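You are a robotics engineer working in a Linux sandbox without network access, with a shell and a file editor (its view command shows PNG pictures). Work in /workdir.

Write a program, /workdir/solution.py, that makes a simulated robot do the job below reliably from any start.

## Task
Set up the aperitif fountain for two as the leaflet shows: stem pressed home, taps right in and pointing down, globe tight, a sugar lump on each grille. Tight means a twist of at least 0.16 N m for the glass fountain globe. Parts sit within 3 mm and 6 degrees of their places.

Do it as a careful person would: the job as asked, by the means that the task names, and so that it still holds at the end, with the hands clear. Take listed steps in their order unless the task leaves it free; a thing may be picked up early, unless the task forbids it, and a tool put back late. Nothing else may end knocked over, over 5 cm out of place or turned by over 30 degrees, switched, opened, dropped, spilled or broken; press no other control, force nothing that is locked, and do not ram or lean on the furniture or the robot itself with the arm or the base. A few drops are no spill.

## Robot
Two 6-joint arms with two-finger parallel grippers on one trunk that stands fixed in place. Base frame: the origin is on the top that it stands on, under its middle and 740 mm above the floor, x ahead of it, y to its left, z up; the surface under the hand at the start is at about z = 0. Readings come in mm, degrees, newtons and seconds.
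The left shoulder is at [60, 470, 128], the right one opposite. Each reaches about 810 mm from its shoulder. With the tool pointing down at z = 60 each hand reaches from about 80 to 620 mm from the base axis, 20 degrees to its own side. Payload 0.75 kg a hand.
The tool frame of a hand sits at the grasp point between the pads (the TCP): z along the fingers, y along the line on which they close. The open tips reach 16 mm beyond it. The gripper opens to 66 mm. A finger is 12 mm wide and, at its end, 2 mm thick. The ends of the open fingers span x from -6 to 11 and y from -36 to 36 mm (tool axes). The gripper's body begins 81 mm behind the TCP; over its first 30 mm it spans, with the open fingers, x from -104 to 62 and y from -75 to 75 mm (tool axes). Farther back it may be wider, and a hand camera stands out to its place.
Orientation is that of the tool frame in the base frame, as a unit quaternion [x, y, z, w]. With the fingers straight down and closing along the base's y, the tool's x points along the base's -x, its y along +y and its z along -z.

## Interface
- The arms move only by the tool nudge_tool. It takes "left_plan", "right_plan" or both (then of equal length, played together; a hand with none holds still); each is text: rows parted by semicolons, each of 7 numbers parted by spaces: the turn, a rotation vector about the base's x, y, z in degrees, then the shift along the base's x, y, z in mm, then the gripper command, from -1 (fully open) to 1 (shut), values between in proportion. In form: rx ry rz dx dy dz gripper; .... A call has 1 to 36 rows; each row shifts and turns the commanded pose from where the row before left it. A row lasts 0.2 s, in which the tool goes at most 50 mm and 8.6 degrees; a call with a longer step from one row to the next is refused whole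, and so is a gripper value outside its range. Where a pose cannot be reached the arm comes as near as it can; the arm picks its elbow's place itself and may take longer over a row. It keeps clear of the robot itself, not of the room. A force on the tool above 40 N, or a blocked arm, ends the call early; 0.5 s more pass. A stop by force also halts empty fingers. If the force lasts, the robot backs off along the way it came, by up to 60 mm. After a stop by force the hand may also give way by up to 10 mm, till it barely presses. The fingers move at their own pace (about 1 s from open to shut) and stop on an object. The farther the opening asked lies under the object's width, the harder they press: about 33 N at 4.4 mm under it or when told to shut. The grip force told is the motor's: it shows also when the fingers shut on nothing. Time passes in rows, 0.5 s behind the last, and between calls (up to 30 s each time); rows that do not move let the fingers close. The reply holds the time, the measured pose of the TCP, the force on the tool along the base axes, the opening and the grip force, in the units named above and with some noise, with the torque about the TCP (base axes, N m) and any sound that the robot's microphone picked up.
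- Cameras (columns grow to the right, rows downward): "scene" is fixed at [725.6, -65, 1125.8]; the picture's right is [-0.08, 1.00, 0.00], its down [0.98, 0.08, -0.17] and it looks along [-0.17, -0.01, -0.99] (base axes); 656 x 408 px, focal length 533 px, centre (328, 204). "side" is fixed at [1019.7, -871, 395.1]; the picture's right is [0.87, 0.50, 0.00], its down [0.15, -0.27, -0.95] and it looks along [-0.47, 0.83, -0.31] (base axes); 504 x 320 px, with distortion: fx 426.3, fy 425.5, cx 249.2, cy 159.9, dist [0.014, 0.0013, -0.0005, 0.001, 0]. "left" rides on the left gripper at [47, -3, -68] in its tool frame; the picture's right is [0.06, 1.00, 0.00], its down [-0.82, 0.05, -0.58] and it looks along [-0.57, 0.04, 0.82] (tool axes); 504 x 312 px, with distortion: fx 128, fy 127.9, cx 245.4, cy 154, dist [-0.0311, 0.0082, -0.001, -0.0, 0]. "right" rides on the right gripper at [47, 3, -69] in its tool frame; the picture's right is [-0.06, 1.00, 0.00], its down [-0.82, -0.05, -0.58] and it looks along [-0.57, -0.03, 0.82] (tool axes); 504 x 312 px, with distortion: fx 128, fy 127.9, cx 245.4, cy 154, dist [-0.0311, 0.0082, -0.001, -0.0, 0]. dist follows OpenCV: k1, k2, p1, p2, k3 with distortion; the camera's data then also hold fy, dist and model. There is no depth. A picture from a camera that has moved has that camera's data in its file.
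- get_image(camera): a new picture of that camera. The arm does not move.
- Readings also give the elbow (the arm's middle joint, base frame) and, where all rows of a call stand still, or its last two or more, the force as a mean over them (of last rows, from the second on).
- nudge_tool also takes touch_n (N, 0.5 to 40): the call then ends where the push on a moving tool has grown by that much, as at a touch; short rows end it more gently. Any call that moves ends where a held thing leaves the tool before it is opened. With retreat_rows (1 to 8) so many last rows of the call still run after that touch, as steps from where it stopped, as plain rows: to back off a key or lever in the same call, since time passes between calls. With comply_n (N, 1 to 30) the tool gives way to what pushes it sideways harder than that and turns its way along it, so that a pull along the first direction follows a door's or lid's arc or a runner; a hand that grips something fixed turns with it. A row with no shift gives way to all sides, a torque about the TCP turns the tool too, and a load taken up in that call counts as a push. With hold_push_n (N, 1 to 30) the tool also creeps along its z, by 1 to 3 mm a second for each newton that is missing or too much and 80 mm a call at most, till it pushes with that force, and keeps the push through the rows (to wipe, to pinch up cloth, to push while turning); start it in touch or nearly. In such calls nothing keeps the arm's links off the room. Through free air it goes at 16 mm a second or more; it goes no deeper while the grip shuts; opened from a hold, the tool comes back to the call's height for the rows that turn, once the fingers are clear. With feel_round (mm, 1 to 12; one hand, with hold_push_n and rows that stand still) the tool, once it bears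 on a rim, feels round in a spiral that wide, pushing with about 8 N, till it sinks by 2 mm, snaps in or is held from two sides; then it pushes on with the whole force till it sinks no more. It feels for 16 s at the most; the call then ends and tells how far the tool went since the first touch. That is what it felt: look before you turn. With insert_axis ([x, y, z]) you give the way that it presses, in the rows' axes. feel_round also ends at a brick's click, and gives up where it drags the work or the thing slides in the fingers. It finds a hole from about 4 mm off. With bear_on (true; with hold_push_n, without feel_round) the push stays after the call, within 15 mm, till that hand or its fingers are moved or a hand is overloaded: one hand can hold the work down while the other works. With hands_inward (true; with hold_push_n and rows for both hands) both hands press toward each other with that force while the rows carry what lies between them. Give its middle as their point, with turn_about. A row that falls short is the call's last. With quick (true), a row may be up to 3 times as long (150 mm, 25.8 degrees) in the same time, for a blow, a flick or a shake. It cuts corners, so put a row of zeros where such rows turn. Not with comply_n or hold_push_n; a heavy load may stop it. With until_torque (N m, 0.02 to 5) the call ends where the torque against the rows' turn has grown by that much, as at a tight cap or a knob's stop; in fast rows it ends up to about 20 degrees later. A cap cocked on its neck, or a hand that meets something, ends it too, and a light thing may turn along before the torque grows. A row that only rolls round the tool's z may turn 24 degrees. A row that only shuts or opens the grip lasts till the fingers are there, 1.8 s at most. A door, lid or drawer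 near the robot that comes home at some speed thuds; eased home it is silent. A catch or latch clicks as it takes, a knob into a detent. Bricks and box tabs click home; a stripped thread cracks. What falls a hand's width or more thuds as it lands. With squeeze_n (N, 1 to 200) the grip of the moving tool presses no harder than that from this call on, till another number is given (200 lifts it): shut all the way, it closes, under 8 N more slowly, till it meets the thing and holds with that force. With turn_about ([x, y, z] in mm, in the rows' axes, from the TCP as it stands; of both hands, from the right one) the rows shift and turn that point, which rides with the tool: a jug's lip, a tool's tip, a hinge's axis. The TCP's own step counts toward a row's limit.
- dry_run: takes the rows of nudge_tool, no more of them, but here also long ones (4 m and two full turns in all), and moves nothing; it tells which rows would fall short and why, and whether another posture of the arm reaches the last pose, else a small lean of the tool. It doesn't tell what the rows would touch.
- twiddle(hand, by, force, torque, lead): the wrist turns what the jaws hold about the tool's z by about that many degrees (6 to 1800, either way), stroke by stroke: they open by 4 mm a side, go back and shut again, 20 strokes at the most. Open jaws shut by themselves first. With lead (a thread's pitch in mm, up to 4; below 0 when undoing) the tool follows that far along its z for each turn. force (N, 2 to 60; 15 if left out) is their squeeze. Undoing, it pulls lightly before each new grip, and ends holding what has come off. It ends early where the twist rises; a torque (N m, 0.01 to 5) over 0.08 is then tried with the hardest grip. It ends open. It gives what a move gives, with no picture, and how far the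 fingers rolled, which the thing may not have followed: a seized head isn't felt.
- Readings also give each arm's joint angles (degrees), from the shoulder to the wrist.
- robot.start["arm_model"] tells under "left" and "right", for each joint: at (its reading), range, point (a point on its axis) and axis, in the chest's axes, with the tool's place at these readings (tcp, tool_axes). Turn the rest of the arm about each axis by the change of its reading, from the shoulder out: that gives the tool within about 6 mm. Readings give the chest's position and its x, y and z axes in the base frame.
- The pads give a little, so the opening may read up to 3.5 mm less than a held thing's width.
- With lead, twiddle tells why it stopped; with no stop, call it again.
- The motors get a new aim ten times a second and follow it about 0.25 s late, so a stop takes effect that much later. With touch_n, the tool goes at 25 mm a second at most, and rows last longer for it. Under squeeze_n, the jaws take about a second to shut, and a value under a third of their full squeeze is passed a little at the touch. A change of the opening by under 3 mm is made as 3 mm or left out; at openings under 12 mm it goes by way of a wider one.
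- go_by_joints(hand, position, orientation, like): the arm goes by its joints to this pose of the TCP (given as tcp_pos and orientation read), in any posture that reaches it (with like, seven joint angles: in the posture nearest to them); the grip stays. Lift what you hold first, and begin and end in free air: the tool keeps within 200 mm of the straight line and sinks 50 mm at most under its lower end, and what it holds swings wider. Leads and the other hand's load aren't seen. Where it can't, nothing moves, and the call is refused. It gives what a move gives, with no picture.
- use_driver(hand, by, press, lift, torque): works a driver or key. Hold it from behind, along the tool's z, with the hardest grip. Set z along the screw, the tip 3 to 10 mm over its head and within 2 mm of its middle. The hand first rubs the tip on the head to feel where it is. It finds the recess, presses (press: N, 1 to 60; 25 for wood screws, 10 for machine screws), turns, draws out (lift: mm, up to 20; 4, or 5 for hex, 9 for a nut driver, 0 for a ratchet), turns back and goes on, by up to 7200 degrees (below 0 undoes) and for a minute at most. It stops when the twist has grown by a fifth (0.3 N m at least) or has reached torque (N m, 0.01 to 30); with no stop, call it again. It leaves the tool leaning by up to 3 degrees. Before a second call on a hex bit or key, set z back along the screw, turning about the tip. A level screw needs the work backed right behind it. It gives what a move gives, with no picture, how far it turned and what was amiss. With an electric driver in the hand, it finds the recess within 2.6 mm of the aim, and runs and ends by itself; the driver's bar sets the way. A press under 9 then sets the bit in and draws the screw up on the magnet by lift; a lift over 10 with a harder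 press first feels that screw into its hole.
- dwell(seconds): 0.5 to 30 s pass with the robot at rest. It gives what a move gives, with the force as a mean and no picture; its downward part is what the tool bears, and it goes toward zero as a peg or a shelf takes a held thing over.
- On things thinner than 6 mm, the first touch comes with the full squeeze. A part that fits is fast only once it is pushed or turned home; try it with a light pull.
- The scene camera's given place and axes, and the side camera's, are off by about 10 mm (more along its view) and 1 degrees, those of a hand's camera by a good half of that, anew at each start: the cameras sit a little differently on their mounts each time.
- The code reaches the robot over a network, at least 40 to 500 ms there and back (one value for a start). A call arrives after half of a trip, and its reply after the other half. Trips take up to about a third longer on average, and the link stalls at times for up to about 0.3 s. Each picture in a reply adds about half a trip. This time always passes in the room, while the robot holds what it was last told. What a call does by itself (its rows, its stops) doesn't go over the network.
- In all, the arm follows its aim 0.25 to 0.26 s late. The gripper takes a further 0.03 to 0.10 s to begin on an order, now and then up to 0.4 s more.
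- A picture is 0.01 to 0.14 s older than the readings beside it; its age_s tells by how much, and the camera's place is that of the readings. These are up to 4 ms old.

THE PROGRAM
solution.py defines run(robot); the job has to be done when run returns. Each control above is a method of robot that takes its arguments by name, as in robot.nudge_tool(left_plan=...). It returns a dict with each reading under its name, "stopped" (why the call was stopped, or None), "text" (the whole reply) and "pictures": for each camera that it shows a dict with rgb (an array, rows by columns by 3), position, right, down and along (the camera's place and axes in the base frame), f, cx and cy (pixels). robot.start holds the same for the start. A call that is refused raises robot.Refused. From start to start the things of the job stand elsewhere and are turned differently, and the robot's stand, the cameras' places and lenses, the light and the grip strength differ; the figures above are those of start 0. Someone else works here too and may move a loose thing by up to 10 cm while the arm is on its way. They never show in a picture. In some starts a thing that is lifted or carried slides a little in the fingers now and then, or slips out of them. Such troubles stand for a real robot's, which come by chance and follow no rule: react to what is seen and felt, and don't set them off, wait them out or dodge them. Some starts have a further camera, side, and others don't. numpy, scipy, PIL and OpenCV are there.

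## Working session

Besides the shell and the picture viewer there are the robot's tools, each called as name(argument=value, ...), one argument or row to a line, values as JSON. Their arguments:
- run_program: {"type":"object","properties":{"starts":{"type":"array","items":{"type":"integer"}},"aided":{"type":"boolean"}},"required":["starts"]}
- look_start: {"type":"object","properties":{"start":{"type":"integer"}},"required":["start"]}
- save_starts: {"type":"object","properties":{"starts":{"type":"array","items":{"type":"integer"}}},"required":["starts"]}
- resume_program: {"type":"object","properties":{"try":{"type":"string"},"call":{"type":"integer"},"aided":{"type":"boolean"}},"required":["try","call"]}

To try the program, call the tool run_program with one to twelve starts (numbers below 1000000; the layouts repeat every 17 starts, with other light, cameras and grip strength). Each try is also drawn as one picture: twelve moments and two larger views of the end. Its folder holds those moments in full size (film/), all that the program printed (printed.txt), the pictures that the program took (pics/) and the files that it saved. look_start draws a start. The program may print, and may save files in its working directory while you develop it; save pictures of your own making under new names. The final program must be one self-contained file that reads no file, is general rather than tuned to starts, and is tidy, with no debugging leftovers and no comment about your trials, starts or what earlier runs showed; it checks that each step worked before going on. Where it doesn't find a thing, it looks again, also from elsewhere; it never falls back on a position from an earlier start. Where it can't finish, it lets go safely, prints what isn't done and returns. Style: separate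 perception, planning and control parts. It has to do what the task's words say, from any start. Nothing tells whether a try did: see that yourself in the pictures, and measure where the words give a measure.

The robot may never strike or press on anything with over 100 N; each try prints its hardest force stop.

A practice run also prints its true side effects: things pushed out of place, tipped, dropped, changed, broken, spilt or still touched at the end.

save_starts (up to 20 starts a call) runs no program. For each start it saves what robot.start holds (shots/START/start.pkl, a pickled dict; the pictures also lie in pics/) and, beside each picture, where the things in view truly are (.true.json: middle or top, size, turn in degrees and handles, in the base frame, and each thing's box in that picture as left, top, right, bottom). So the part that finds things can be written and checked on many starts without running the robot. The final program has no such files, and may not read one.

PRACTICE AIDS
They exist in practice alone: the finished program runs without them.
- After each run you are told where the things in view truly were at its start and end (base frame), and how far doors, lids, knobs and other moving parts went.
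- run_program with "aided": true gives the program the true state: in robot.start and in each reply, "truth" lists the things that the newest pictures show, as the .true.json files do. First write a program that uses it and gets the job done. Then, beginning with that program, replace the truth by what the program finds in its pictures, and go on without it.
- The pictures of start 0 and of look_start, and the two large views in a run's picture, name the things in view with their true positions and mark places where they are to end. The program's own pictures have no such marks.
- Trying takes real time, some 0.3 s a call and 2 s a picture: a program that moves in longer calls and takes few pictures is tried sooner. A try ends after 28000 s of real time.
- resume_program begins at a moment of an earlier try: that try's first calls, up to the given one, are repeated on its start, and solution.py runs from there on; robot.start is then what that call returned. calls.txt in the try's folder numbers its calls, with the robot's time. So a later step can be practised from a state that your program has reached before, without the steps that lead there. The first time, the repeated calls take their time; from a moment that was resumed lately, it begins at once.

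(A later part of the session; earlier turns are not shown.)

```bash
cd /workdir && ls src && wc -l src/*.py && cat src/12_job.py
```

```text
01_geometry.py
02_arm.py
03_shape.py
04_parts.py
04_parts2.py
05_picture.py
06_belief.py
07_search.py
07_search2.py
08_room.py
09_space.py
10_grasp.py
11_hand.py
12_job.py
kin0.py
   137 src/01_geometry.py
    69 src/02_arm.py
   161 src/03_shape.py
   108 src/04_parts.py
   200 src/04_parts2.py
   261 src/05_picture.py
   219 src/06_belief.py
   101 src/07_search.py
    42 src/07_search2.py
   193 src/08_room.py
   132 src/09_space.py
   265 src/10_grasp.py
   221 src/11_hand.py
   644 src/12_job.py
   129 src/kin0.py
  2882 total


class Scout:
    """Brings the cameras to where they show what has to be known."""

    PARTS = (GRILLE, GRILLE, STEM, GLOBE, TAP, TAP, GLASS, GLASS, LUMP, LUMP, KEY, KEY)     # the plainest first
    GUESSED = [3, 3, 4, 8, 8, 8]

    def __init__(self, robot):
        self.robot = robot
        self.room = Room(robot.start)
        self.hands = {}
        self.hands.update((side, Hand(robot, self.room, side, self.hands)) for side in SIDES)
        self.plinth, self.parts, self.seats = None, [], []

    def photograph(self, camera):
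        return Picture(camera, self.robot.get_image(camera=camera)["pictures"][camera])

    def look(self, camera, bodies=None):
        picture = self.photograph(camera)
        self.room.see(picture, bodies)
        return picture

    def park(self, *sides):
        for hand in (self.hands[side] for side in sides):
            if np.abs(hand.linkage.joints - Hand.PARKED).max() > 10:
                hand.travel(Hand.PARKED + hand.linkage.offsets)

    def view(self, side, point, reach, earlier=(), **options):
        """Brings a hand's camera to see a point; gives its line of sight."""
        posture, line = plan_view(self.room, side, point, reach, earlier, **options)
        if posture is None:
            raise Trouble(f"the {side} camera finds no place to look from")
        self.hands[side].travel(posture)
        return line

    def outlooks(self):
        """Pictures of the whole table: from the fixed camera, then from above one area after the other."""
        self.park(*SIDES)
        yield self.look("scene")
        for x, y in itertools.product((560, 370), (330, -330, 110, -110)):
            side = SIDES[int(y < 0)]
            self.park(OTHER[side])
            self.view(side, np.array([x, y, 0.0]), 230)
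            yield self.look(side)

    def loose(self, kind=None):
        """The parts that are not in a seat."""
        seated = [seat.part for seat in self.seats]
        return [part for part in self.parts if part not in seated and kind in (None, part.kind)]

    def survey(self):
        """Moves the arms out of the view, and finds all that lies on the table."""
        room = self.room
        for hand in self.hands.values():
            hand.command_directly(Hand.PARKED)
        for side in SIDES:
            if not any(room.calibrate_mount(self.photograph(side)) for _ in range(3)):
                raise Trouble(f"the {side} camera does not show its fingers")
        picture = self.photograph("scene")
        finder = Finder(room, picture)
        room.front = finder.table_front()
        for kind, pose in finder.flat_things(BOARDS, 2):
            room.add(kind, pose, ROUGHLY_FLAT)
        self.plinth = room.add(PLINTH, np.eye(4), ROUGHLY_FLAT)
        self.find_plinth(itertools.chain([picture], self.outlooks()))
        for side in SIDES:
            self.look(side)
        finder = Finder(room, picture)
        leaflet = finder.leaflet()
        if leaflet is not None:
            room.add(LEAFLET, leaflet, np.zeros(6))
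        room.clutter = finder.clutter()
        self.parts = [room.add(kind, np.eye(4), np.zeros(6)) for kind in self.PARTS]
        self.guess_parts(picture)

    def find_plinth(self, pictures):
        """Finds the plinth in one of some pictures: anywhere while it is bare, else near where it was."""
        plinth, former, laden = self.plinth, self.plinth.pose(), any(seat.part for seat in self.seats)
        for picture in pictures:
            plinth.known = False
            finder = Finder(self.room, picture)
            for pose in [finder.moved(plinth)] if laden else [pose for _, pose in finder.flat_things([PLINTH], 1)]:
                plinth.reset(None, pose, [6, 6, *ROUGHLY_FLAT[2:]] if laden else ROUGHLY_FLAT)
                plinth.known = True
                self.room.see(picture)
                if picture.matches[plinth] > 0.45 and picture.inside(picture.project(apply(plinth.pose(), plinth.shape.hull))).mean() > 0.8:
                    return
                plinth.reset(None, former, ROUGHLY_FLAT)
            plinth.known = laden
        raise Trouble("the plinth is nowhere to be seen")

    def guess_parts(self, picture, first=None, shunned=()):
        """Assigns the parts that have not been seen from close by to what a picture shows."""
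        unsure = sorted((part for part in self.loose() if not part.inspected), key=lambda part: part is not first)
        for part in unsure:
            part.known = False
        finder = Finder(self.room, picture)
        for part in unsure:
            pose = finder.part(part.kind, shunned if part is first else ())
            if pose is not None:
                self.room.lay(part, pose, self.GUESSED)

    def fit(self, part, views, tumbled=False):
        """Fits a part that lies about where it is believed to be; tells whether it is there."""
        part.known = False
        views = [(picture, [b for b in blockers if b[0] is not part.shape]) for picture, blockers in views]
        pose, match, _ = fit_lying(part.kind, self.room.under(part.middle()), views, 12 if part.shape.radius > 25 else 21, tumbled)
        part.inspected = match > part.kind.least_match and tinge(part.kind, pose, views) > 0.4 and self.room.has_room(part.kind, pose)
        part.known = True
        if part.inspected:
            self.room.lay(part, pose, [1.5] * 3 + [3] * 3)
            self.room.see(views[-1][0], [part])
            part.inspected = part.match is None or part.match > 0.7 * part.kind.least_match
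        return part.inspected

    def inspect(self, part):
        """Looks at a part from close by and from two sides; gives the pictures."""
        room, side, size = self.room, SIDES[int(part.middle()[1] < 0)], part.shape.radius
        landmark, lines, taken = room.landmark(part.middle()), [Z] * part.shape.glassy, []
        self.park(OTHER[side])
        part.known = False
        room.suspect.append((Balls(room.under(part.middle())[None], np.array([min(2 * size, 110)])), np.eye(4)))
        for _ in range(2):
            lines.append(self.view(side, part.middle(), 80 + 1.1 * size, lines, but=part))
            picture = self.look(side)
            taken.append((picture, inverse(landmark.pose()) @ picture.pose, room.blockers(side)))
        for picture, pose, _ in taken:
            picture.pose = landmark.pose() @ pose
        views = [(picture, blockers) for picture, _, blockers in taken]
        if self.fit(part, views, tumbled=True):
            for other in self.loose():
                if other.known and not other.inspected and norm(other.middle() - part.middle()) < 40 + size + other.shape.radius:
                    self.fit(other, views)
                    other.inspected = False
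        return taken[0][0]

    def locate(self, part):
        """Makes sure of where a loose part is, and seeks it all over the table if it is not where it was."""
        outlooks, shunned = self.outlooks(), []
        for _ in range(16):
            if part.known:
                close_up, spot = self.inspect(part), part.middle()
                if part.inspected:
                    return self.room.suspect.clear()
                shunned.append(spot)
                part.known = False
                pose = Finder(self.room, close_up).part(part.kind, shunned[:-1], spot) if len(shunned) % 2 else None
            else:
                picture = next(outlooks, None)
                if picture is None:
                    break
                if picture.camera == "scene":
                    self.guess_parts(picture, part, shunned)
                pose = None if part.known else Finder(self.room, picture).part(part.kind, shunned)
            if pose is not None:
                self.room.lay(part, pose, self.GUESSED)
        raise Trouble(f"a {part.kind.name} is nowhere to be seen")


class Worker(Scout):
    """Takes, carries and fits single things."""

    PECKS = [np.zeros(3), np.zeros(3), *circle(1.2, 5)[[0, 2, 4, 1, 3]], *circle(2.4, 8)[[0, 3, 6, 1, 4, 7, 2, 5]]]

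    def grasp(self, part, transfer):
        """Shuts a hand on a part."""
        hand = self.hands[transfer.side]

        def behind(back):
            return part.pose() @ transfer.alike @ transfer.grip @ shift(-back * Z)

        def make_sure():
            part.loosen([0.7] * 3 + [0.5] * 3, shift(part.middle()))
            self.look(hand.side)
            return part.seen() or part in [seat.part for seat in self.seats] and self.plinth.seen()

        self.park(OTHER[hand.side])
        hand.opening = transfer.opening
        hand.travel(behind(BACK_OFF))
        if not make_sure():
            raise Trouble(f"the {part.kind.name} is not where it was")
        hand.glide(behind(18))
        if make_sure():
            hand.settle(behind(18), 1.3, transfer.middle, np.diag([1, 1, 0.3]) @ inverse(behind(0))[:3, :3])
            hand.glide(behind(0), 6)
            if hand.settle(behind(0), 1.5, transfer.middle, tries=3) < 3.5:
                hand.set_jaws(0, FITS[part.kind].squeeze)
                if abs(hand.tool.gap + 1 - transfer.width) < 3.5:
                    return hand
        hand.set_jaws(transfer.opening)
        hand.back_off()
        raise Trouble(f"the fingers did not get hold of the {part.kind.name} as planned")

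    def take(self, part, transfer):
        """Shuts a hand on a part, which the pads line up and which then goes with them."""
        hand = self.grasp(part, transfer)
        pinch, planned = hand.tool.pose() @ shift(transfer.middle), transfer.grip @ shift(transfer.middle)
        hand.pinch, hand.roll, hand.match = transfer.middle, transfer.roll, 0.0
        self.hold(hand, part, slid(pinch @ inverse(planned), part.pose() @ transfer.alike, pinch, hand.roll))
        return hand

    def hold(self, hand, part, pose):
        """Notes that a part has newly come to lie in a hand."""
        part.reset(hand.tool, pose, [0.3, 0.4, 0.3, 1.4, 1, 1.4], hand.pads())
        self.allow_slip(hand, part, 1.2)

    def allow_slip(self, hand, part, share):
        """Allows for a part's sliding, turning and rolling between the pads."""
        part.loosen(share * np.array([1, 0.1, 1, 0.5, 2, 0.5]), hand.pads())
        if hand.roll.any():
            part.loosen([0, 0, 0, 0, 0, 2 * share ** 2], frame(place(hand.pads()), part.pose()[:3, :3] @ hand.roll, hand.pads()[:3, 1]))

    def lift(self, part, transfer):
        hand = self.take(part, transfer)
        hand.weight = FITS[part.kind].weight
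        hand.glide(shift(transfer.lift) @ hand.tool.pose(), 14, free=False)
        self.check_hold(hand, part, most_turn=180)
        return hand

    def check_hold(self, hand, part, across=False, most_turn=14):
        """Sees how a part lies in the fingers, where it may have slid; gives the pictures.

        How far it is from the hand's own camera is best told by the other hand's, which looks across.
        """
        if hand.tool.gap < 3:
            raise Trouble(f"the {part.kind.name} slipped out of the fingers")
        self.allow_slip(hand, part, 1)
        before, pictures = part.local, [self.look(hand.side)]
        if across:
            line = part.middle() - place(pictures[0].pose)
            part.loosen([0, 0, 50 / part.shape.radius, 0, 0, 0], frame(place(hand.pads()), line, hand.pads()[:3, 1]))
            pictures.append(self.look(OTHER[hand.side]))
        if not all(picture.shows(part) for picture in pictures) or pictures[0].matches[part] < hand.match - 0.12:
            self.refit_held(hand, part, pictures)
        hand.match = pictures[0].matches[part] if pictures[0].shows(part) else hand.match
        if distance(part.local, before)[1] > most_turn:
            raise Trouble(f"the {part.kind.name} has turned in the fingers")
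        return pictures

    def refit_held(self, hand, part, pictures):
        """Seeks a part all over the pads, and takes the new fit if it is clearly the better one."""
        for picture in pictures:
            picture.pose = self.room.cameras[picture.camera].pose()
        views = [(picture, self.room.blockers(picture.camera, part)) for picture in pictures]
        pose, match, merit = fit_held(part, hand.pads(), hand.roll, views)
        pose = slid(part.pose(), pose, hand.pads(), hand.roll)
        needed = polish(part.kind, part.pose(), views, STILL)[2] + 0.06 + distance(pose, part.pose())[1] / 150
        if match > part.kind.least_match and merit > needed:
            self.hold(hand, part, pose)
            for picture in pictures:
                self.room.see(picture, [part])

    def let_go(self, hand, part, host):
        hand.weight = 0
        hand.relax()
        part.reset(host, part.pose(), [1] * 3 + [2] * 3, shift(part.middle()))
        hand.set_jaws(opening_for(hand.tool.gap + 1, False))
        hand.back_off()

    def put_down(self, hand, part, goal=None):
        """Lays a held part down: in a pose, or else on any free spot."""
        if goal is None:
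            goal, alike = plan_laying_down(self.room, hand.side, part)
            if goal is None:
                raise Trouble(f"there is no room for the {part.kind.name}")
            self.hold(hand, part, part.pose() @ alike)
        hand.travel(shift(25 * Z) @ goal @ inverse(part.local), 30)
        self.check_hold(hand, part)
        hand.glide(shift(7 * Z) @ goal @ inverse(part.local), 6)
        hand.press(shift(-6 * Z) @ goal @ inverse(part.local), Z, hand.pinch, 1.5)
        self.let_go(hand, part, self.room.landmark(part.middle()))
        part.inspected = False

    def line_up(self, hand, part, seat, height, aside=0, tolerance=0.7):
        fit = FITS[part.kind]
        weights = (np.eye(3) - 0.75 * np.outer(fit.way, fit.way)) @ inverse(seat.pose())[:3, :3]
        hand.settle(seat.holding(part, height, aside), tolerance, apply(part.local, fit.tip), weights, 5)

    def watch(self, hand, part, seat, lines):
        """Brings the other hand's camera to see the mouth of a seat across some earlier lines of sight."""
        fit = FITS[part.kind]
        mouth = apply(seat.pose(), fit.tip + fit.way * (fit.depth + 8))
        own = mouth - place(self.room.cameras[hand.side].pose())
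        lines.append(self.view(OTHER[hand.side], mouth, 115, [seat.way(), (lines or [own])[-1]], keep_off=22, but=part))

    def measure(self, hand, part, seat, lines):
        """Sees a held part and the plinth with both hands' cameras, if need be from elsewhere."""
< truncated lines 321-364 >
...(hand, part, seat, lines)
            if norm(seat.aside(part)) < 0.7 and seat.height(part) < 2.5:
                break
            self.line_up(hand, part, seat, 1.2, tolerance=0.5)

    def jolted(self, seat):
        """Allows for what a touch may have done to the plinth and to a tap in its socket."""
        self.plinth.loosen([0.5, 0.5, 0, 0, 0, 0.3])
        if seat.host.kind is TAP:
            seat.host.loosen([0.3] * 3 + [0.7] * 3, seat.host.pose())

    def press_home(self, hand, part, seat):
        """Pushes a part to the end of its seat; tells whether it snapped in."""
        fit = FITS[part.kind]
        hand.press(seat.holding(part, -fit.beyond, seat.aside(part)), seat.way(), apply(part.local, fit.tip), fit.force, lead=3)
        self.jolted(seat)
        return bool(hand.heard)

    def drag(self, transfer):
        """Slides the plinth over the table by its socket, bearing some of its weight, till it twists in the fingers."""
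        hand, plinth, force = self.take(self.plinth, transfer), self.plinth, 5
        hand.push_point, hand.weight = hand.pinch, FITS[PLINTH].weight
        for _ in range(12):
            before, rest = plinth.pose(), difference(transfer.goal, plinth.pose()) * [1, 1, 0, 0, 0, 1]
            size = max(norm(rest[:2]), 2 * abs(rest[5]))
            if size < 7 or hand.tool.gap > transfer.width + 4.5:
                break
            step = rest * min(1, 25 / size)
            hand.push = force * rest[:3] / size
            hand.glide(flattened(nudged(before, step)) @ inverse(plinth.local), 8, free=False)
            plinth.loosen([1, 1, 1, 1, 1, 5], plinth.pose() @ shift(32 * Z))
            self.look(hand.side)
            force += 3 * (distance(plinth.pose(), before)[0] < 0.6 * norm(step[:2]))
        self.release_plinth(hand)

    def release_plinth(self, hand):
        hand.weight = 0
        hand.relax()
        hand.set_jaws(opening_for(hand.tool.gap))
        self.plinth.reset(None, flattened(self.plinth.pose()), [4, 4, 0.3, 0.1, 0.1, 5])
        self.look(hand.side)
        hand.back_off()
        self.look(hand.side)

    def stroke(self, hand, seat, start, sweep, limits=None):
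        """Turns a hand clockwise about a seat, till the twist passes the limit of a piece of the way.

        Gives the twists that were read, and the postures that lead back.
        """
        axis = seat.pose()
        arc = hand.postures(turn_about(place(axis), axis[:3, 2], -np.arange(0, sweep + 1, 3.0)) @ start)
        twists = []
        for first in range(1, len(arc) - 2, 3):
            hand.follow(arc[first:first + 3], 18, free=False)
            twists.append(hand.reply[hand.side + "_ft_torque"][2])
            if limits is not None and len(twists) > 1 and np.all(twists[-2:] > limits[len(twists) - 2:len(twists)]):
                break
        hand.relax()
        return np.array(twists), arc[3 * len(twists)::-1]

    def screw(self, globe, seat):
        """Turns the globe down its stud, stroke by stroke, till it resists with more than the twist asked for.

        The hand bears down on it, so that the plinth stays where it is. The first stroke is made with open fingers,
        to learn what the joints' friction adds to the twist.
        """
        at, choices = seat.pose() @ shift(3 * Z), grips(GLOBE)
        plans = {side: plan_stroke(Space(self.room, side, [globe], alone=True), at, choices.poses, 0 * Z, choices.costs) for side in SIDES}
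        side = max(SIDES, key=lambda side: plans[side][1])
        hand, (grip, sweep) = self.hands[side], plans[side]
        if sweep < 27:
            raise Trouble("no hand can turn the globe")
        self.park(OTHER[side])
        hand.opening = Tool.OPEN
        hand.travel(at @ grip @ shift(-BACK_OFF * Z))
        self.room.suspect.append(Space(self.room, side).swept(turn_about(place(at), Z, -np.arange(0, sweep + 1, 12)) @ at @ grip))
        with contextlib.suppress(Trouble):
            self.view(OTHER[side], apply(at, 10 * Z), 150, [Z], keep_off=22, but=globe)
        self.room.suspect.clear()
        self.look(OTHER[side])
        free, turned = [], 0
        while True:
            globe.loosen([0.2, 0.2, 1, 0.2, 0.2, 0])
            self.look(side)
            start = seat.pose() @ shift(Z * seat.height(globe)) @ grip
            hand.glide(start, 25)
            hand.settle(start, 1.5)
            if free:
                hand.set_jaws(0, 22)
                hand.push = -10 * Z
            limits = np.quantile(free, 0.3, 0) + TIGHT if free else np.full(sweep // 9, np.inf)
            twists, way_back = self.stroke(hand, seat, start, sweep, limits)
            hand.set_jaws(Tool.OPEN)
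            turned += 9 * len(twists) * bool(free)
            excess = (twists - limits[:len(twists)])[-2:]
            tight = excess.min() > 0 and (seat.height(globe) < 2 or turned > 1000)
            if self.plinth_moved(OTHER[side], 5 if excess.max() > -TIGHT / 2 else 1) or tight or turned > 2200:
                break
            free += [twists] * (len(twists) == len(limits))
            hand.follow(way_back, 30)
        hand.back_off()
        if not tight:
            raise Trouble("the globe did not get tight")

    def plinth_moved(self, camera, doubt):
        """Whether a camera shows that the plinth has left its place, which is in that much doubt."""
        before = self.plinth.pose()
        self.plinth.loosen([doubt, doubt, 0, 0, 0, doubt])
        self.look(camera)
        return self.plinth.match is not None and self.plinth.match < 0.25 or distance(self.plinth.pose(), before)[0] > 5


class Job(Worker):
    """Does the steps of the leaflet in their order, checks each, and mends what goes wrong."""

    MOST_TROUBLES, MOST_MENDINGS, MOST_DRAGS = 16, 4, 4

    def __init__(self, robot):
        super().__init__(robot)
        self.plinth_placed = self.reviewed = False
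        self.drags = 0

    def prepare(self):
        self.survey()
        for kind, host, places in STEPS:
            self.seats += [Seat(kind, body, local, FITS[kind].thread) for body in self.room.of_kind(host) for local in places]

    def place_plinth(self):
        self.drags += 1
        transfer = plan_plinth(self.room, self.plinth) if self.drags <= self.MOST_DRAGS else None
        if transfer:
            self.drag(transfer)
            if (self.plinth.match or 0) < 0.55:
                self.recover()
        self.plinth_placed = not transfer

    def choose(self, seats):
        """The part that is to go next toward one of the open seats of a step, that seat, and the transfer."""
        parts = self.loose(seats[0].kind)
        for part in parts:
            if not part.inspected:
                self.locate(part)
        return plan_pairing(self.room, parts, seats)

    def fill(self, part, seat, transfer):
        """Takes a part to a seat, or lays it down where that is easier next time."""
        part.inspected = False
        if not transfer.side:
            raise Trouble(f"no hand can take the {part.kind.name} to its place")
        if transfer.detour:
            return self.put_down(self.lift(part, transfer), part, transfer.goal)
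        hand = self.lift(part, transfer)
        seat.part = None
        cost, _, alike = plan_leaving(self.room, hand.side, part, seat.pose()[None], approach(seat))
        if cost > transfer.cost + 5:
            return self.put_down(hand, part)
        sweep = 0
        if part.kind is GLOBE:
            grip, sweep = plan_stroke(Space(self.room, hand.side, alone=True), seat.pose(), inverse(part.local)[None], approach(seat))
            alike = inverse(grip @ part.local) if sweep else alike
        self.hold(hand, part, part.pose() @ alike)
        snapped = self.insert(hand, part, seat)
        if sweep > 8:
            hand.push = -2 * Z
            self.stroke(hand, seat, hand.tool.pose(), min(sweep, 45))
        self.leave(hand, part, seat, snapped)

    def leave(self, hand, part, seat, snapped=False):
        """Lets go of a part in its seat, and checks how it sits."""
        seat.part, part.inspected = part, True
        self.let_go(hand, part, seat.host)
        self.confirm(seat, snapped)

    def confirm(self, seat, snapped=False):
        """Checks from several sides how a part sits; the seat is done if it sits as it should."""
        part, fit, lines = seat.part, FITS[seat.kind], []
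        lengthwise, tilt, spin = (0.3, 0.3, 0.3) if snapped else (2.5 if fit.deep else 0.4, 1, 2.5)
        sigma = np.where([*fit.way, *fit.way], [lengthwise] * 3 + [spin] * 3, [fit.play] * 3 + [tilt] * 3)
        part.reset(seat.host, seat.pose() @ shift(fit.way * seat.unscrewed), sigma, seat.pose())
        sightings, seat.done = 0, False
        for count, side in enumerate(SIDES * 2):
            if count > 1:
                lines.append(self.view(side, part.middle(), 100 + part.shape.radius, [Z, *lines], keep_off=22, but=part))
            sightings += self.look(side).shows(part)
            if sightings > 1 and seat.holds(part):
                break
        if not sightings:
            seat.part, part.known, part.inspected = None, False, False
        seat.done = bool(sightings) and seat.holds(part) and not seat.unscrewed

    def review(self):
        """Looks over the fountain from both sides, and checks again each part that does not show in its place."""
        seats, pictures, lines = [seat for seat in self.seats if seat.done], [], [Z]
        for seat in seats:
            play, spin = FITS[seat.kind].play, 3 * (seat.kind in (KEY, LUMP))
            seat.part.loosen([1.2, 0, 0, 0, 0, 0] if seat.kind is TAP else [play, play, play / 3, play, play, spin], seat.pose())
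        for side in SIDES:
            self.park(OTHER[side])
            lines.append(self.view(side, apply(self.plinth.pose(), 130 * Z), 170, lines, keep_off=30))
            pictures.append(self.look(side))
            if not any(pictures[-1].shows(body) for body in (self.plinth, seats[0].part)):
                raise Trouble("the fountain is not where it was")
        for seat in reversed(seats):
            if not (any(picture.shows(seat.part) for picture in pictures) and seat.holds(seat.part)):
                if not any(other.part and other.rests_on(seat) for other in self.seats):
                    self.confirm(seat)
        self.reviewed = True

    def mend(self, seat):
        """Goes on with a part that is in its seat but not home."""
        part, fit = seat.part, FITS[seat.kind]
        if seat.unscrewed and seat.holds(part):
            self.screw(part, seat)
            seat.unscrewed, seat.done = 0, True
            return
        seat.mendings += 1
        if seat.mendings > 1:
            self.confirm(seat)
            if not seat.part or seat.holds(part):
                return
        if seat.mendings > self.MOST_MENDINGS:
            raise Trouble(f"the {part.kind.name} does not sit right")
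        within = seat.height(part) < fit.inside and fit.deep and not fit.thread and norm(seat.aside(part)) < 3
        way = seat.way() * (3 if within else fit.depth + 9)
        transfer = plan_either(self.room, part, seat.pose(), way, way, loose=False)
        if not transfer.side:
            raise Trouble(f"no hand can get at the {part.kind.name}")
        if not within:
            return self.fill(part, seat, transfer)
        hand = self.take(part, transfer)
        self.leave(hand, part, seat, self.press_home(hand, part, seat))

    def empty(self, hand):
        """Lays down what a hand holds, or notes where it may have fallen."""
        hand.relax()
        part = self.room.held_by(hand.side)
        if part is self.plinth:
            self.release_plinth(hand)
        elif part and hand.tool.gap < 3:
            self.room.lay(part, shift(self.room.under(part.middle())) @ lying_poses(part.kind, 360)[0], self.GUESSED)
            hand.weight, self.reviewed = 0, False
        elif part:
            self.park(OTHER[hand.side])
            seat = min((seat for seat in self.seats if seat.kind is part.kind), key=lambda seat: norm(seat.offset(part)))
            if seat.height(part) < FITS[part.kind].inside and norm(seat.aside(part)) < 3:
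                return self.leave(hand, part, seat)
            if norm(seat.offset(part)) < norm(approach(seat)):
                hand.glide(shift(approach(seat) - seat.way() * seat.height(part)) @ hand.tool.pose(), 6, free=False)
            self.put_down(hand, part)
        elif hand.opening == 0:
            hand.set_jaws(Tool.OPEN)
            hand.back_off()

    def recover(self):
        """Empties the hands, takes them out of the way, and sees whether the plinth is where it was."""
        for hand in self.hands.values():
            self.empty(hand)
        self.park(*SIDES)
        self.plinth.loosen([3, 3, 0, 0, 0, 1.5])
        if self.look("scene").matches[self.plinth] < 0.5:
            self.find_plinth(self.outlooks())

    def advance(self):
        """Does the next thing that is to be done; tells whether there was any."""
        undone = [seat for seat in self.seats if not seat.done]
        seats = [seat for seat in undone if seat.kind is undone[0].kind]
        begun = [seat for seat in seats if seat.part]
        if not self.plinth_placed:
            self.place_plinth()
        elif not self.reviewed and not begun and all(seat.kind is GLOBE for seat in seats):
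            self.review()
        elif seats:
            self.reviewed = self.reviewed and seats[0].kind is GLOBE and not begun
            self.mend(begun[0]) if begun else self.fill(*self.choose(seats))
        else:
            return False
        return True

    def withdraw(self):
        """Leaves with empty hands: what cannot be laid on a free spot is lowered where it is."""
        for hand in self.hands.values():
            with contextlib.suppress(Trouble):
                self.empty(hand)
            part = self.room.held_by(hand.side)
            with contextlib.suppress(Trouble):
                if part:
                    hand.press(shift(-Z * apply(part.pose(), part.shape.hull)[:, 2].min()) @ hand.tool.pose(), Z, hand.pinch, 1.5, lead=8)
                    self.let_go(hand, part, None)
        for side in SIDES:
            with contextlib.suppress(Trouble):
                self.park(side)

    def run(self):
        troubled = False
        for _ in range(self.MOST_TROUBLES):
            try:
                if not self.seats:
                    self.prepare()
                elif troubled:
                    self.recover()
                while self.advance():
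                    pass
                break
            except Trouble as trouble:
                print(f"Trouble: {trouble}.")
                troubled = True
        self.withdraw()
        undone = [seat.kind.name for seat in self.seats if not seat.done] if self.seats else ["everything"]
        print("Not done: " + ", ".join(undone) + "." if undone else "The fountain is set up.")


def run(robot):
    Job(robot).run()
```

```bash
cd /workdir && cat src/11_hand.py && cat exp/common.py
```

```text
# ======================================================================================
# Control
# ======================================================================================

class Trouble(Exception):
    """A step did not go as planned."""


class Hand:
    """Drives one arm and its gripper.

    Friction gives each joint some play: the command has to lead by a certain angle before the joint
    follows. That lead is known roughly for either direction and is learned from every free move.
    The joints are springs, so a further lead makes the hand push.
    """

    PARKED = np.array([0, -20, 100, 0, 90, 0.0])
    PLAY = np.array([0.14, 0.78, 0.42, 0.2, 0.22, 0.3])
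    STIFFNESS = np.array([170, 270, 400, 62, 65, 10]) * RAD * 1000   # N mm for each degree

    def __init__(self, robot, room, side, pair):
        self.robot, self.room, self.side, self.pair = robot, room, side, pair
        self.tool = room.tools[side]
        self.linkage = self.tool.parent
        self.arm = self.linkage.arm
        self.command, self.command_sure = self.linkage.joints, False
        self.opening = Tool.OPEN
        self.pinch = np.zeros(3)                        # the point between the pads at which it holds
        self.roll = np.zeros(3)                         # the axis of a round piece that it holds, in that thing's axes
        self.match = 0.0                                # how well its camera has shown what it holds
        self.heard = ""
        self.learned = np.zeros((2, 6))
        self.weight = 0.0                               # of what it carries, in N
        self.push = np.zeros(3)                         # the force that it is to exert ...
        self.push_point = np.zeros(3)                   # ... at this point in the tool's axes
        self.reply = robot.start

    def pads(self):
        """The tool's axes at the point between the pads."""
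        return self.tool.pose() @ shift(self.pinch)

    def levers(self, joints, point):
        """How a point in the tool's axes moves with each joint, in mm for a radian, as columns."""
        motions = self.arm.joint_twists(joints) / RAD
        return motions[:3] + np.cross(motions[3:].T, apply(self.arm.tcp(joints), point)).T

    def leads(self, joints):
        """The leads at which the joints begin to move down and up, as two rows."""
        forearm, wrist, tcp = (self.levers(joints, p)[2] / 1000 for p in (
            apply(inverse(self.arm.tcp(joints)), place(self.arm.links(joints)[2])), -Z * self.arm.tool, np.zeros(3)))
        sag = forearm * [0, 1.2, 0, 0, 0, 0] + wrist * [0, 1.3, 0.3, 0, 0, 0] + tcp * [0, 1.0, 0.6, 2.7, 1.0, 0]
        play = self.PLAY + np.abs(sag) * [0, 0.3, 0.3, 0, 0, 0]
        load = self.push @ self.levers(joints, self.push_point) + self.weight * tcp * 1000
        return sag + load / self.STIFFNESS + np.outer([-1, 1], play) + self.learned

    def note(self, reply):
        """Takes in a reply; tells whether the robot stopped early, after which it commands both arms to where they are."""
        self.reply = reply
        self.heard += str(reply.get("heard", ""))
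        self.room.read(reply)
        for hand in self.pair.values() if reply["stopped"] else ():
            hand.command, hand.command_sure = hand.linkage.joints, False
        if "left the tool" in reply["text"]:
            raise Trouble("a thing slipped out of the fingers")
        if "out of reach" in reply["text"]:
            self.command_directly(self.linkage.joints)
            raise Trouble(f"the {self.side} hand cannot reach that far")
        return bool(reply["stopped"])

    def command_directly(self, joints):
        """Lets the robot itself go to a posture, which also tells its exact command."""
        pose = self.arm.tcp(joints)
        self.command, self.command_sure = joints, False
        with contextlib.suppress(self.robot.Refused):
            self.command_sure = not self.note(self.robot.go_by_joints(
                hand=self.side, position=place(pose).tolist(), like=np.insert(joints, 2, 0).tolist(),
                orientation=Rotation.from_matrix(pose[:3, :3]).as_quat().tolist()))

    def send(self, commands, **options):
        """Plays joint commands, one a row; tells whether the robot stopped early."""
        commands = np.vstack([self.command, commands])
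        poses = self.arm.tcp(commands)
        far, turned = distance(poses[1:], poses[:-1])
        parts = 1 + np.maximum(far / 46, turned / 8).astype(int)
        commands = np.vstack([np.linspace(a, b, n + 1)[1:] for a, b, n in zip(commands, commands[1:], parts)])
        grip = 1 - 2 * self.opening / Tool.OPEN
        for first in range(0, len(commands), 36):
            poses = self.arm.tcp(np.vstack([self.command, commands[first:first + 36]]))
            rows = np.roll(difference(poses[1:], poses[:-1]), 3, 1)
            plan = "; ".join(" ".join(f"{value:.4f}" for value in (*row, grip)) for row in rows)
            try:
                reply = self.robot.nudge_tool(**{self.side + "_plan": plan}, **options)
            except self.robot.Refused as refusal:
                raise Trouble(f"the robot refused a move ({refusal})") from None
            if self.note(reply):
                return True
            self.command = commands[first:first + 36][-1]
        return False

    def follow(self, path, speed, free=True, **options):
        """Moves the true joints along a path at that many mm a row, easing in and out.

        After a free move the command eases back into the play, so that the joints do not creep on.
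        """
        start = self.linkage.joints
        path = np.vstack([start, np.asarray(path) - self.linkage.offsets])
        poses = self.arm.tcp(path)
        lengths = np.maximum(distance(poses[1:], poses[:-1])[0], norm(np.diff(path, axis=0) * [9, 9, 7, 5, 5, 4]))
        marks = np.concatenate([[0], np.cumsum(lengths + 1e-6)])
        count = 1 + int(marks[-1] / speed + 0.7)
        paces = np.minimum(1, np.minimum(np.arange(count) + 1, count - np.arange(count)) / 2.5)
        targets = np.stack([np.interp(np.cumsum(paces) / paces.sum() * marks[-1], marks, q) for q in path.T], 1)
        down, up = self.leads(start)
        lean = np.clip((self.command - start - down) / np.maximum(up - down, 0.1), 0, 1)
        commands, run = [], np.zeros(6)
        for target, step in zip(targets, np.diff(np.vstack([start, targets]), axis=0)):
            lean = np.clip(lean + step / 0.04, 0, 1)
            run = np.where(run * step > 0, run + step, step)
            down, up = self.leads(target)
            commands.append(target + down + lean * (up - down))
        aim = commands[-1]
        if free:
            commands += [aim, aim, aim + (0.5 - lean) * (up - down) * [0, 0.6, 0.5, 0, 0, 0]]
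        stopped = self.send(commands, **options)
        if free and not stopped:
            self._learn(aim, run)
        return stopped

    def _learn(self, aim, run):
        """Moves the leads of the direction in which each joint last ran toward those that it needed."""
        surplus = np.clip(aim - self.linkage.joints - self.leads(self.linkage.joints), -0.7, 0.7)
        news = np.where(np.outer([-1, 1], run) > 0.1, surplus * [0.35, 0.5, 0.3, 0.2, 0.2, 0.2], 0)
        self.learned += news + 0.4 * news[::-1]
        middle, half = self.learned.mean(0), np.diff(self.learned, axis=0)[0] / 2
        self.learned = middle + np.outer([-1, 1], np.clip(half, -0.5 * self.PLAY, 0.6 * self.PLAY))

    def postures(self, poses):
        """The true joint angles that bring the true TCP to each of some poses in turn."""
        like = self.linkage.joints + self.linkage.offsets
        path = self.arm.nearest(inverse(self.linkage.stand) @ poses @ inverse(self.linkage.rest @ self.tool.local), like)
        if not np.abs(np.diff(np.vstack([like, path]), axis=0)).max() < 25:
            raise Trouble(f"the {self.side} hand cannot reach that far")
        return path

    def glide(self, goal, speed=12, **options):
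        """Moves the TCP straight to a pose."""
        now = self.tool.pose()
        far, turned = distance(goal, now)
        shares = np.linspace(0, 1, 2 + int(far / 8 + turned / 3))[1:]
        return self.follow(self.postures(nudged(now, np.outer(shares, difference(goal, now)))), speed, **options)

    def travel(self, goal, speed=40):
        """Goes round all that is in the way to a pose of the TCP, or to a posture."""
        space = Space(self.room, self.side)
        posture = goal if goal.ndim == 1 else space.postures(goal)
        path = None if np.isnan(posture[0]) else space.route(posture, max(self.tool.gap, self.opening))
        if path is None:
            raise Trouble(f"the {self.side} hand finds no way")
        if self.follow(path, speed) or f"{self.side} forearm leant" in self.reply["text"]:
            raise Trouble(f"the {self.side} arm met something on its way")
        if not self.command_sure and space.slack(posture, self.tool.gap, True) > 15:
            self.command_directly(self.command)

    def settle(self, goal, tolerance, point=np.zeros(3), weights=np.eye(3), tries=4):
        """Corrects the pose till a point in the tool's axes misses by less than the tolerance; gives the miss.

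        The shoulder, which has most play, is left out of corrections that hardly need it.
        """
        for left in range(tries, -1, -1):
            now, joints = self.tool.pose(), self.linkage.joints + self.linkage.offsets
            miss = np.concatenate([weights @ (apply(goal, point) - apply(now, point)), 0.4 * difference(goal, now)[3:]])
            if norm(miss) < tolerance or not left:
                return norm(miss)
            rows = np.vstack([weights @ self.levers(joints, point) * RAD, 0.4 * self.arm.joint_twists(joints)[3:] / RAD])
            step = np.linalg.solve(rows.T @ rows + 0.002 * np.eye(6), rows.T @ miss)
            rows[:, 1] = 0
            without = np.linalg.solve(rows.T @ rows + 0.002 * np.eye(6), rows.T @ miss)
            if self.follow([joints + (without if norm(rows @ without - miss) < 0.6 * tolerance else step)], 6):
                raise Trouble(f"the {self.side} hand met something")

    def press(self, goal, way, point, most, force=0.0, lead=2.5):
        """Feels its way to a pose from the side of way, pushing harder where it sticks, up to some force.

        It ends early at a sound. Gives how far a point in the tool's axes still is from its goal.
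        """
        def height():
            return (apply(self.tool.pose(), point) - apply(goal, point)) @ way

        self.push_point, self.heard, gap = point, "", self.tool.gap
        for _ in range(30):
            before = height()
            if before < 0.3 or self.heard:
                break
            self.push = -force * way
            stopped = self.glide(shift(way * (before - lead)) @ goal, 3, free=False)
            if not self.heard and (stopped or abs(self.tool.gap - gap) > 2.5):
                raise Trouble(f"what the {self.side} hand pressed jammed or came loose in its fingers")
            if before - height() < 0.6:
                if force >= most:
                    break
                force = min(force + max(1.5, most / 6), most)
        return height()

    def back_off(self):
        self.glide(self.tool.pose() @ shift(-BACK_OFF * Z), 8, free=False)

    def relax(self):
        """Stops pushing and stays where it is."""
        self.push = np.zeros(3)
        easy = self.linkage.joints + self.leads(self.linkage.joints).mean(0)
        self.send([(self.command + easy) / 2, easy])

    def set_jaws(self, opening, squeeze=200):
        self.opening = opening
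        self.send([self.command], squeeze_n=squeeze)
        for _ in range(3):
            if opening < 1 and self.reply[self.side + "_gripper_force"] > 1 or abs(self.tool.gap - opening) < 2.5:
                break
            self.send([self.command] * 2)

import pickle,time,traceback,os,io
np.set_printoptions(precision=2,suppress=True,linewidth=200)
def things_of(e): return e['truth'] if isinstance(e['truth'],list) else e['truth']['things']
KINDS={k.name:k for k in (PLINTH,LEAFLET,STEM,GLASS,GRILLE,LUMP,TAP,KEY,GLOBE,*BOARDS)}
BY_WORD=dict(stem=STEM,glass=GLASS,grille=GRILLE,lump=LUMP,tap=TAP,key=KEY,globe=GLOBE)
OUT=[]
def say(*a):
    s=' '.join(('%.2f'%x if isinstance(x,(float,np.floating)) else str(x)) for x in a)
    open('trace.txt','a').write(s+'\n')
class Spy:
    """dev wrapper: counts and logs calls"""
    def __init__(s,robot): s.r=robot; s.start=robot.start; s.Refused=robot.Refused; s.n=0; s.log=[]; s.truth=None
    def __getattr__(s,name):
        def call(**k):
            r=getattr(s.r,name)(**k); s.n+=1
            if 'truth' in r and name=='get_image': s.truth=things_of(r)
            s.log.append((s.n,name,k,{a:b for a,b in r.items() if a not in('pictures',)}))
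            if name!='get_image':
                extra=[l for l in r['text'].split('\n') if not l.startswith(('left_','right_','t:','chest'))]
                extra=[l for l in extra if l.strip()]
                extra=[l for l in extra if 'joints allow' not in l and 'stops so far' not in l]
                if extra or r.get('stopped'): say('  #',s.n,extra)
            return r
        return call
class Pk(pickle.Pickler):
    def persistent_id(s,o):
        if isinstance(o,Spy): return 'robot'
        if isinstance(o,Kind) and o.name in KINDS: return 'k'+o.name
        if isinstance(o,Shape):
            for k in KINDS.values():
                if o is k.shape: return 's'+k.name
        if isinstance(o,type) and o.__name__ in globals() and globals()[o.__name__] is o and o.__module__==Kind.__module__: return 'c'+o.__name__
    def reducer_override(s,o):
        if type(o).__module__==Kind.__module__ and not isinstance(o,type) and hasattr(o,'__dict__') and not callable(o):
            return object.__new__,(type(o),),{k:v for k,v in o.__dict__.items() if k not in('prepare','place_plinth','tints','standout','colours','greenery','hues')}
        return NotImplemented
def unpk(f,robot):
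    class U(pickle.Unpickler):
        def persistent_load(s,i):
            return robot if i=='robot' else KINDS[i[1:]] if i[0]=='k' else KINDS[i[1:]].shape if i[0]=='s' else globals()[i[1:]]
    return U(open(f,'rb') if isinstance(f,str) else f).load()
def checkpoint(w,tag,*more):
    os.makedirs('ck',exist_ok=True); Pk(open('ck/%04d_%s.pkl'%(w.robot.n,tag),'wb')).dump((w.robot.n,w,*more)); say('== checkpoint',w.robot.n,tag)
def overlay(room,P,n):
    os.makedirs('ov',exist_ok=True); k=2.4
    im=cv2.resize(np.clip(P.rgb[...,::-1],0,255).astype(np.uint8),None,fx=k,fy=k,interpolation=cv2.INTER_CUBIC)
    P.pose=room.cameras[P.camera].pose()
    for b in room.bodies:
        if b.known and b.kind is not LEAFLET:
            for p in Edges(P,b.shape,b.pose(),room.blockers(P.camera,b),spacing=3).pixels:
                cv2.circle(im,(int(((p[0]+.5)*k-.5)*16),int(((p[1]+.5)*k-.5)*16)),14,(0,255,0) if b.seen() else (0,0,255) if b.match else (255,0,255),-1,cv2.LINE_AA,4)
    cv2.imwrite('ov/%04d_%s.jpg'%(n,P.camera),im,[1,80])
def snapshot(w,P):
    import zlib
    os.makedirs('st',exist_ok=True); f=io.BytesIO(); Q=copy.copy(P); Q.rgb=P.rgb.astype(np.uint8)
    Pk(f).dump((w.room,Q,w.robot.truth)); open('st/%04d_%s.z'%(w.robot.n,P.camera),'wb').write(zlib.compress(f.getvalue(),1))
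def unsnap(fn):
    import zlib
    room,P,truth=unpk(io.BytesIO(zlib.decompress(open(fn,'rb').read())),None); P.matches={}; P.rgb=P.rgb.astype(np.float32)
    return room,P,truth
def look(w,camera,bodies=None):
    t=time.time(); P=w.photograph(camera); snapshot(w,P); w.room.see(P,bodies)
    say('  look',w.robot.n,camera,' '.join('%s:%.2f'%(b.kind.name.split()[-1],b.match) for b in w.room.bodies if b.match is not None and b.known),'(%.1fs)'%(time.time()-t))
    overlay(w.room,P,w.robot.n); return P
Scout.look=look
def traced(cls,name,fn):
    f=getattr(cls,name)
    def g(*a,**k):
        r=f(*a,**k)
        try: fn(r,*a,**k)
        except Exception as e: say('LOGERR',name,repr(e))
        return r
    setattr(cls,name,g)
def state(h):
    r=h.reply; s=h.side
    return 'F',np.array(r[s+'_contact_force']),'T',np.array(r[s+'_ft_torque']),'gap',h.tool.gap,'sur',h.command-h.linkage.joints-h.leads(h.linkage.joints).mean(0)
traced(Hand,'glide',lambda r,h,goal,*a,**k:say('    glide',h.robot.n,h.side[0],'miss',difference(h.tool.pose(),goal).round(1),'push',float(norm(h.push)),*state(h)))
traced(Hand,'settle',lambda r,h,goal,*a,**k:say('    settle',h.robot.n,h.side[0],'%.1f'%r,difference(h.tool.pose(),goal).round(1)))
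traced(Hand,'travel',lambda r,h,goal,*a,**k:say('    travel',h.robot.n,h.side[0],'q',h.linkage.joints.round(0),'miss',difference(h.tool.pose(),goal).round(1) if goal.ndim>1 else ''))
traced(Hand,'set_jaws',lambda r,h,*a,**k:say('    jaws',h.robot.n,a,'gap',h.tool.gap,'grip',h.reply[h.side+'_gripper_force']))
def true_of(w,part):
    c=[t for t in w.robot.truth or [] if 'size' in t and not t['name'].startswith('board') and t['name'].split()[-1]==part.kind.name.split()[-1]]
    if not c: return 'no truth'
    t=min(c,key=lambda t:norm(t['centre']-part.middle())); return t['centre'],t['yaw'],t['tilt'],'est',part.middle(),float(heading(part.pose()[:3,0])),float(angle_between(part.pose()[:3,2],Z))
def rel(part,seat): return difference(inverse(seat.pose())@part.pose()@shift(FITS[part.kind].tip),shift(FITS[part.kind].tip))
def nm(k): return k.name.split()[-1]
def before(cls,name,fn):
    f=getattr(cls,name)
    def g(*a,**k):
        fn(*a,**k); return f(*a,**k)
    setattr(cls,name,g)
def timed(name):
    f=globals()[name]
    def g(*a,**k):
        t=time.process_time(); r=f(*a,**k); t=time.process_time()-t
        if t>4: say('    slow',name,'%.0fs'%t)
        return r
    globals()[name]=g
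for _n in ('plan_pairing','plan_detour','plan_plinth','plan_view','plan_stroke','fit_lying','fit_held','plan_laying_down'): timed(_n)
before(Job,'advance',lambda w:checkpoint(w,'next'))
before(Job,'recover',lambda w:checkpoint(w,'recover'))
traced(Scout,'survey',lambda r,w:[say('survey',b.kind.name,b.known,*true_of(w,b)) for b in w.room.bodies if b.kind not in BOARDS])
traced(Scout,'fit',lambda r,w,part,views,**k:say('  fit',w.robot.n,nm(part.kind),r,part.match,*true_of(w,part)))
traced(Job,'choose',lambda r,w,seats:say('choose',nm(r[0].kind),r[2].side,'cost',r[2].cost,'width',r[2].width,*(['tilt',float(angle_between((r[2].goal@r[2].grip)[:3,2],-Z)),'xup',float((r[2].goal@r[2].grip)[2,0])] if r[2].side else [])))
before(Worker,'drag',lambda w,tr:say('drag',tr.side,tr.cost,difference(tr.goal,w.plinth.pose())[[0,1,5]]))
traced(Worker,'drag',lambda r,w,tr:say('dragged',difference(tr.goal,w.plinth.pose())[[0,1,5]],*true_of(w,w.plinth)))
traced(Worker,'lift',lambda r,w,part,tr:say('lifted',w.robot.n,nm(part.kind),difference(inverse(part.local),tr.grip).round(1),part.match,*true_of(w,part)))
traced(Worker,'measure',lambda r,w,hand,part,*a:say('  measured',w.robot.n,*true_of(w,part)))
traced(Hand,'press',lambda r,h,*a,**k:say('  pressed',h.robot.n,'left',r,'push',float(norm(h.push)),h.heard))
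traced(Worker,'insert',lambda r,w,hand,part,seat:say('inside',w.robot.n,rel(part,seat)))
traced(Worker,'press_home',lambda r,w,hand,part,seat:say('home',w.robot.n,rel(part,seat),r))
traced(Worker,'put_down',lambda r,w,hand,part,*a:say('put down',w.robot.n,*true_of(w,part)))
traced(Job,'confirm',lambda r,w,seat,*a:say('CONFIRM',w.robot.n,nm(seat.kind),seat.done,*([rel(seat.part,seat).round(1),*true_of(w,seat.part)[:3],'plinth',*true_of(w,w.plinth)[:2]] if seat.part else [])))
traced(Worker,'stroke',lambda r,w,hand,seat,*a:say('stroke',w.robot.n,r[0],'gap',hand.tool.gap,'h',float(seat.height(w.room.of_kind(GLOBE)[0])),*true_of(w,w.room.of_kind(GLOBE)[0])[:2],*true_of(w,w.plinth)[:2]))
_refit=Worker.refit_held
def refit_held(w,hand,part,pictures):
    a=part.local; _refit(w,hand,part,pictures)
    if part.local is not a: say('  REFIT',w.robot.n,nm(part.kind),difference(part.local@shift(part.shape.middle),a@shift(part.shape.middle)).round(1))
Worker.refit_held=refit_held
traced(Worker,'centre',lambda r,w,hand,part,seat,*a:say('centred',w.robot.n,rel(part,seat)))
traced(Job,'review',lambda r,w:say('REVIEW',w.robot.n,*['%s%s'%(nm(s.kind),rel(s.part,s).round(1)) for s in w.seats if s.part]))
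_print=print
SAID=[]
def print(*a):
    say('!!!!',*a); _print(*a); SAID.append(a)
    if SAID[-3:]==[a]*3 or len(SAID)>7: raise RuntimeError('dev stop')
def run(robot):
    spy=Spy(robot); t=time.time()
    try:
        if robot.start['t']>0:
            spy.n,w=unpk(open('/workdir/exp/resume.txt').read().split()[0],spy); w.room.read(robot.start)
            w.__dict__.setdefault('drags',9); w.__dict__.setdefault('reviewed',False)
            for h in w.hands.values(): h.__dict__.setdefault('roll',np.zeros(3))
            for st in w.seats: st.__dict__.setdefault('unscrewed',FITS[st.kind].thread)
            if 'recover' in open('/workdir/exp/resume.txt').read(): w.recover()
        else: w=Job(spy)
        main(w)
        say('END',[nm(s.kind) for s in w.seats if not s.done],'calls',spy.n,'real %.0f cpu %.0f'%(time.time()-t,time.process_time()))
    except Exception as e:
        say(traceback.format_exc())
        if "dev stop" not in str(e): _print(traceback.format_exc()[-250:])
    pickle.dump(spy.log,open('log.pkl','wb'))
def main(w): w.run()
```

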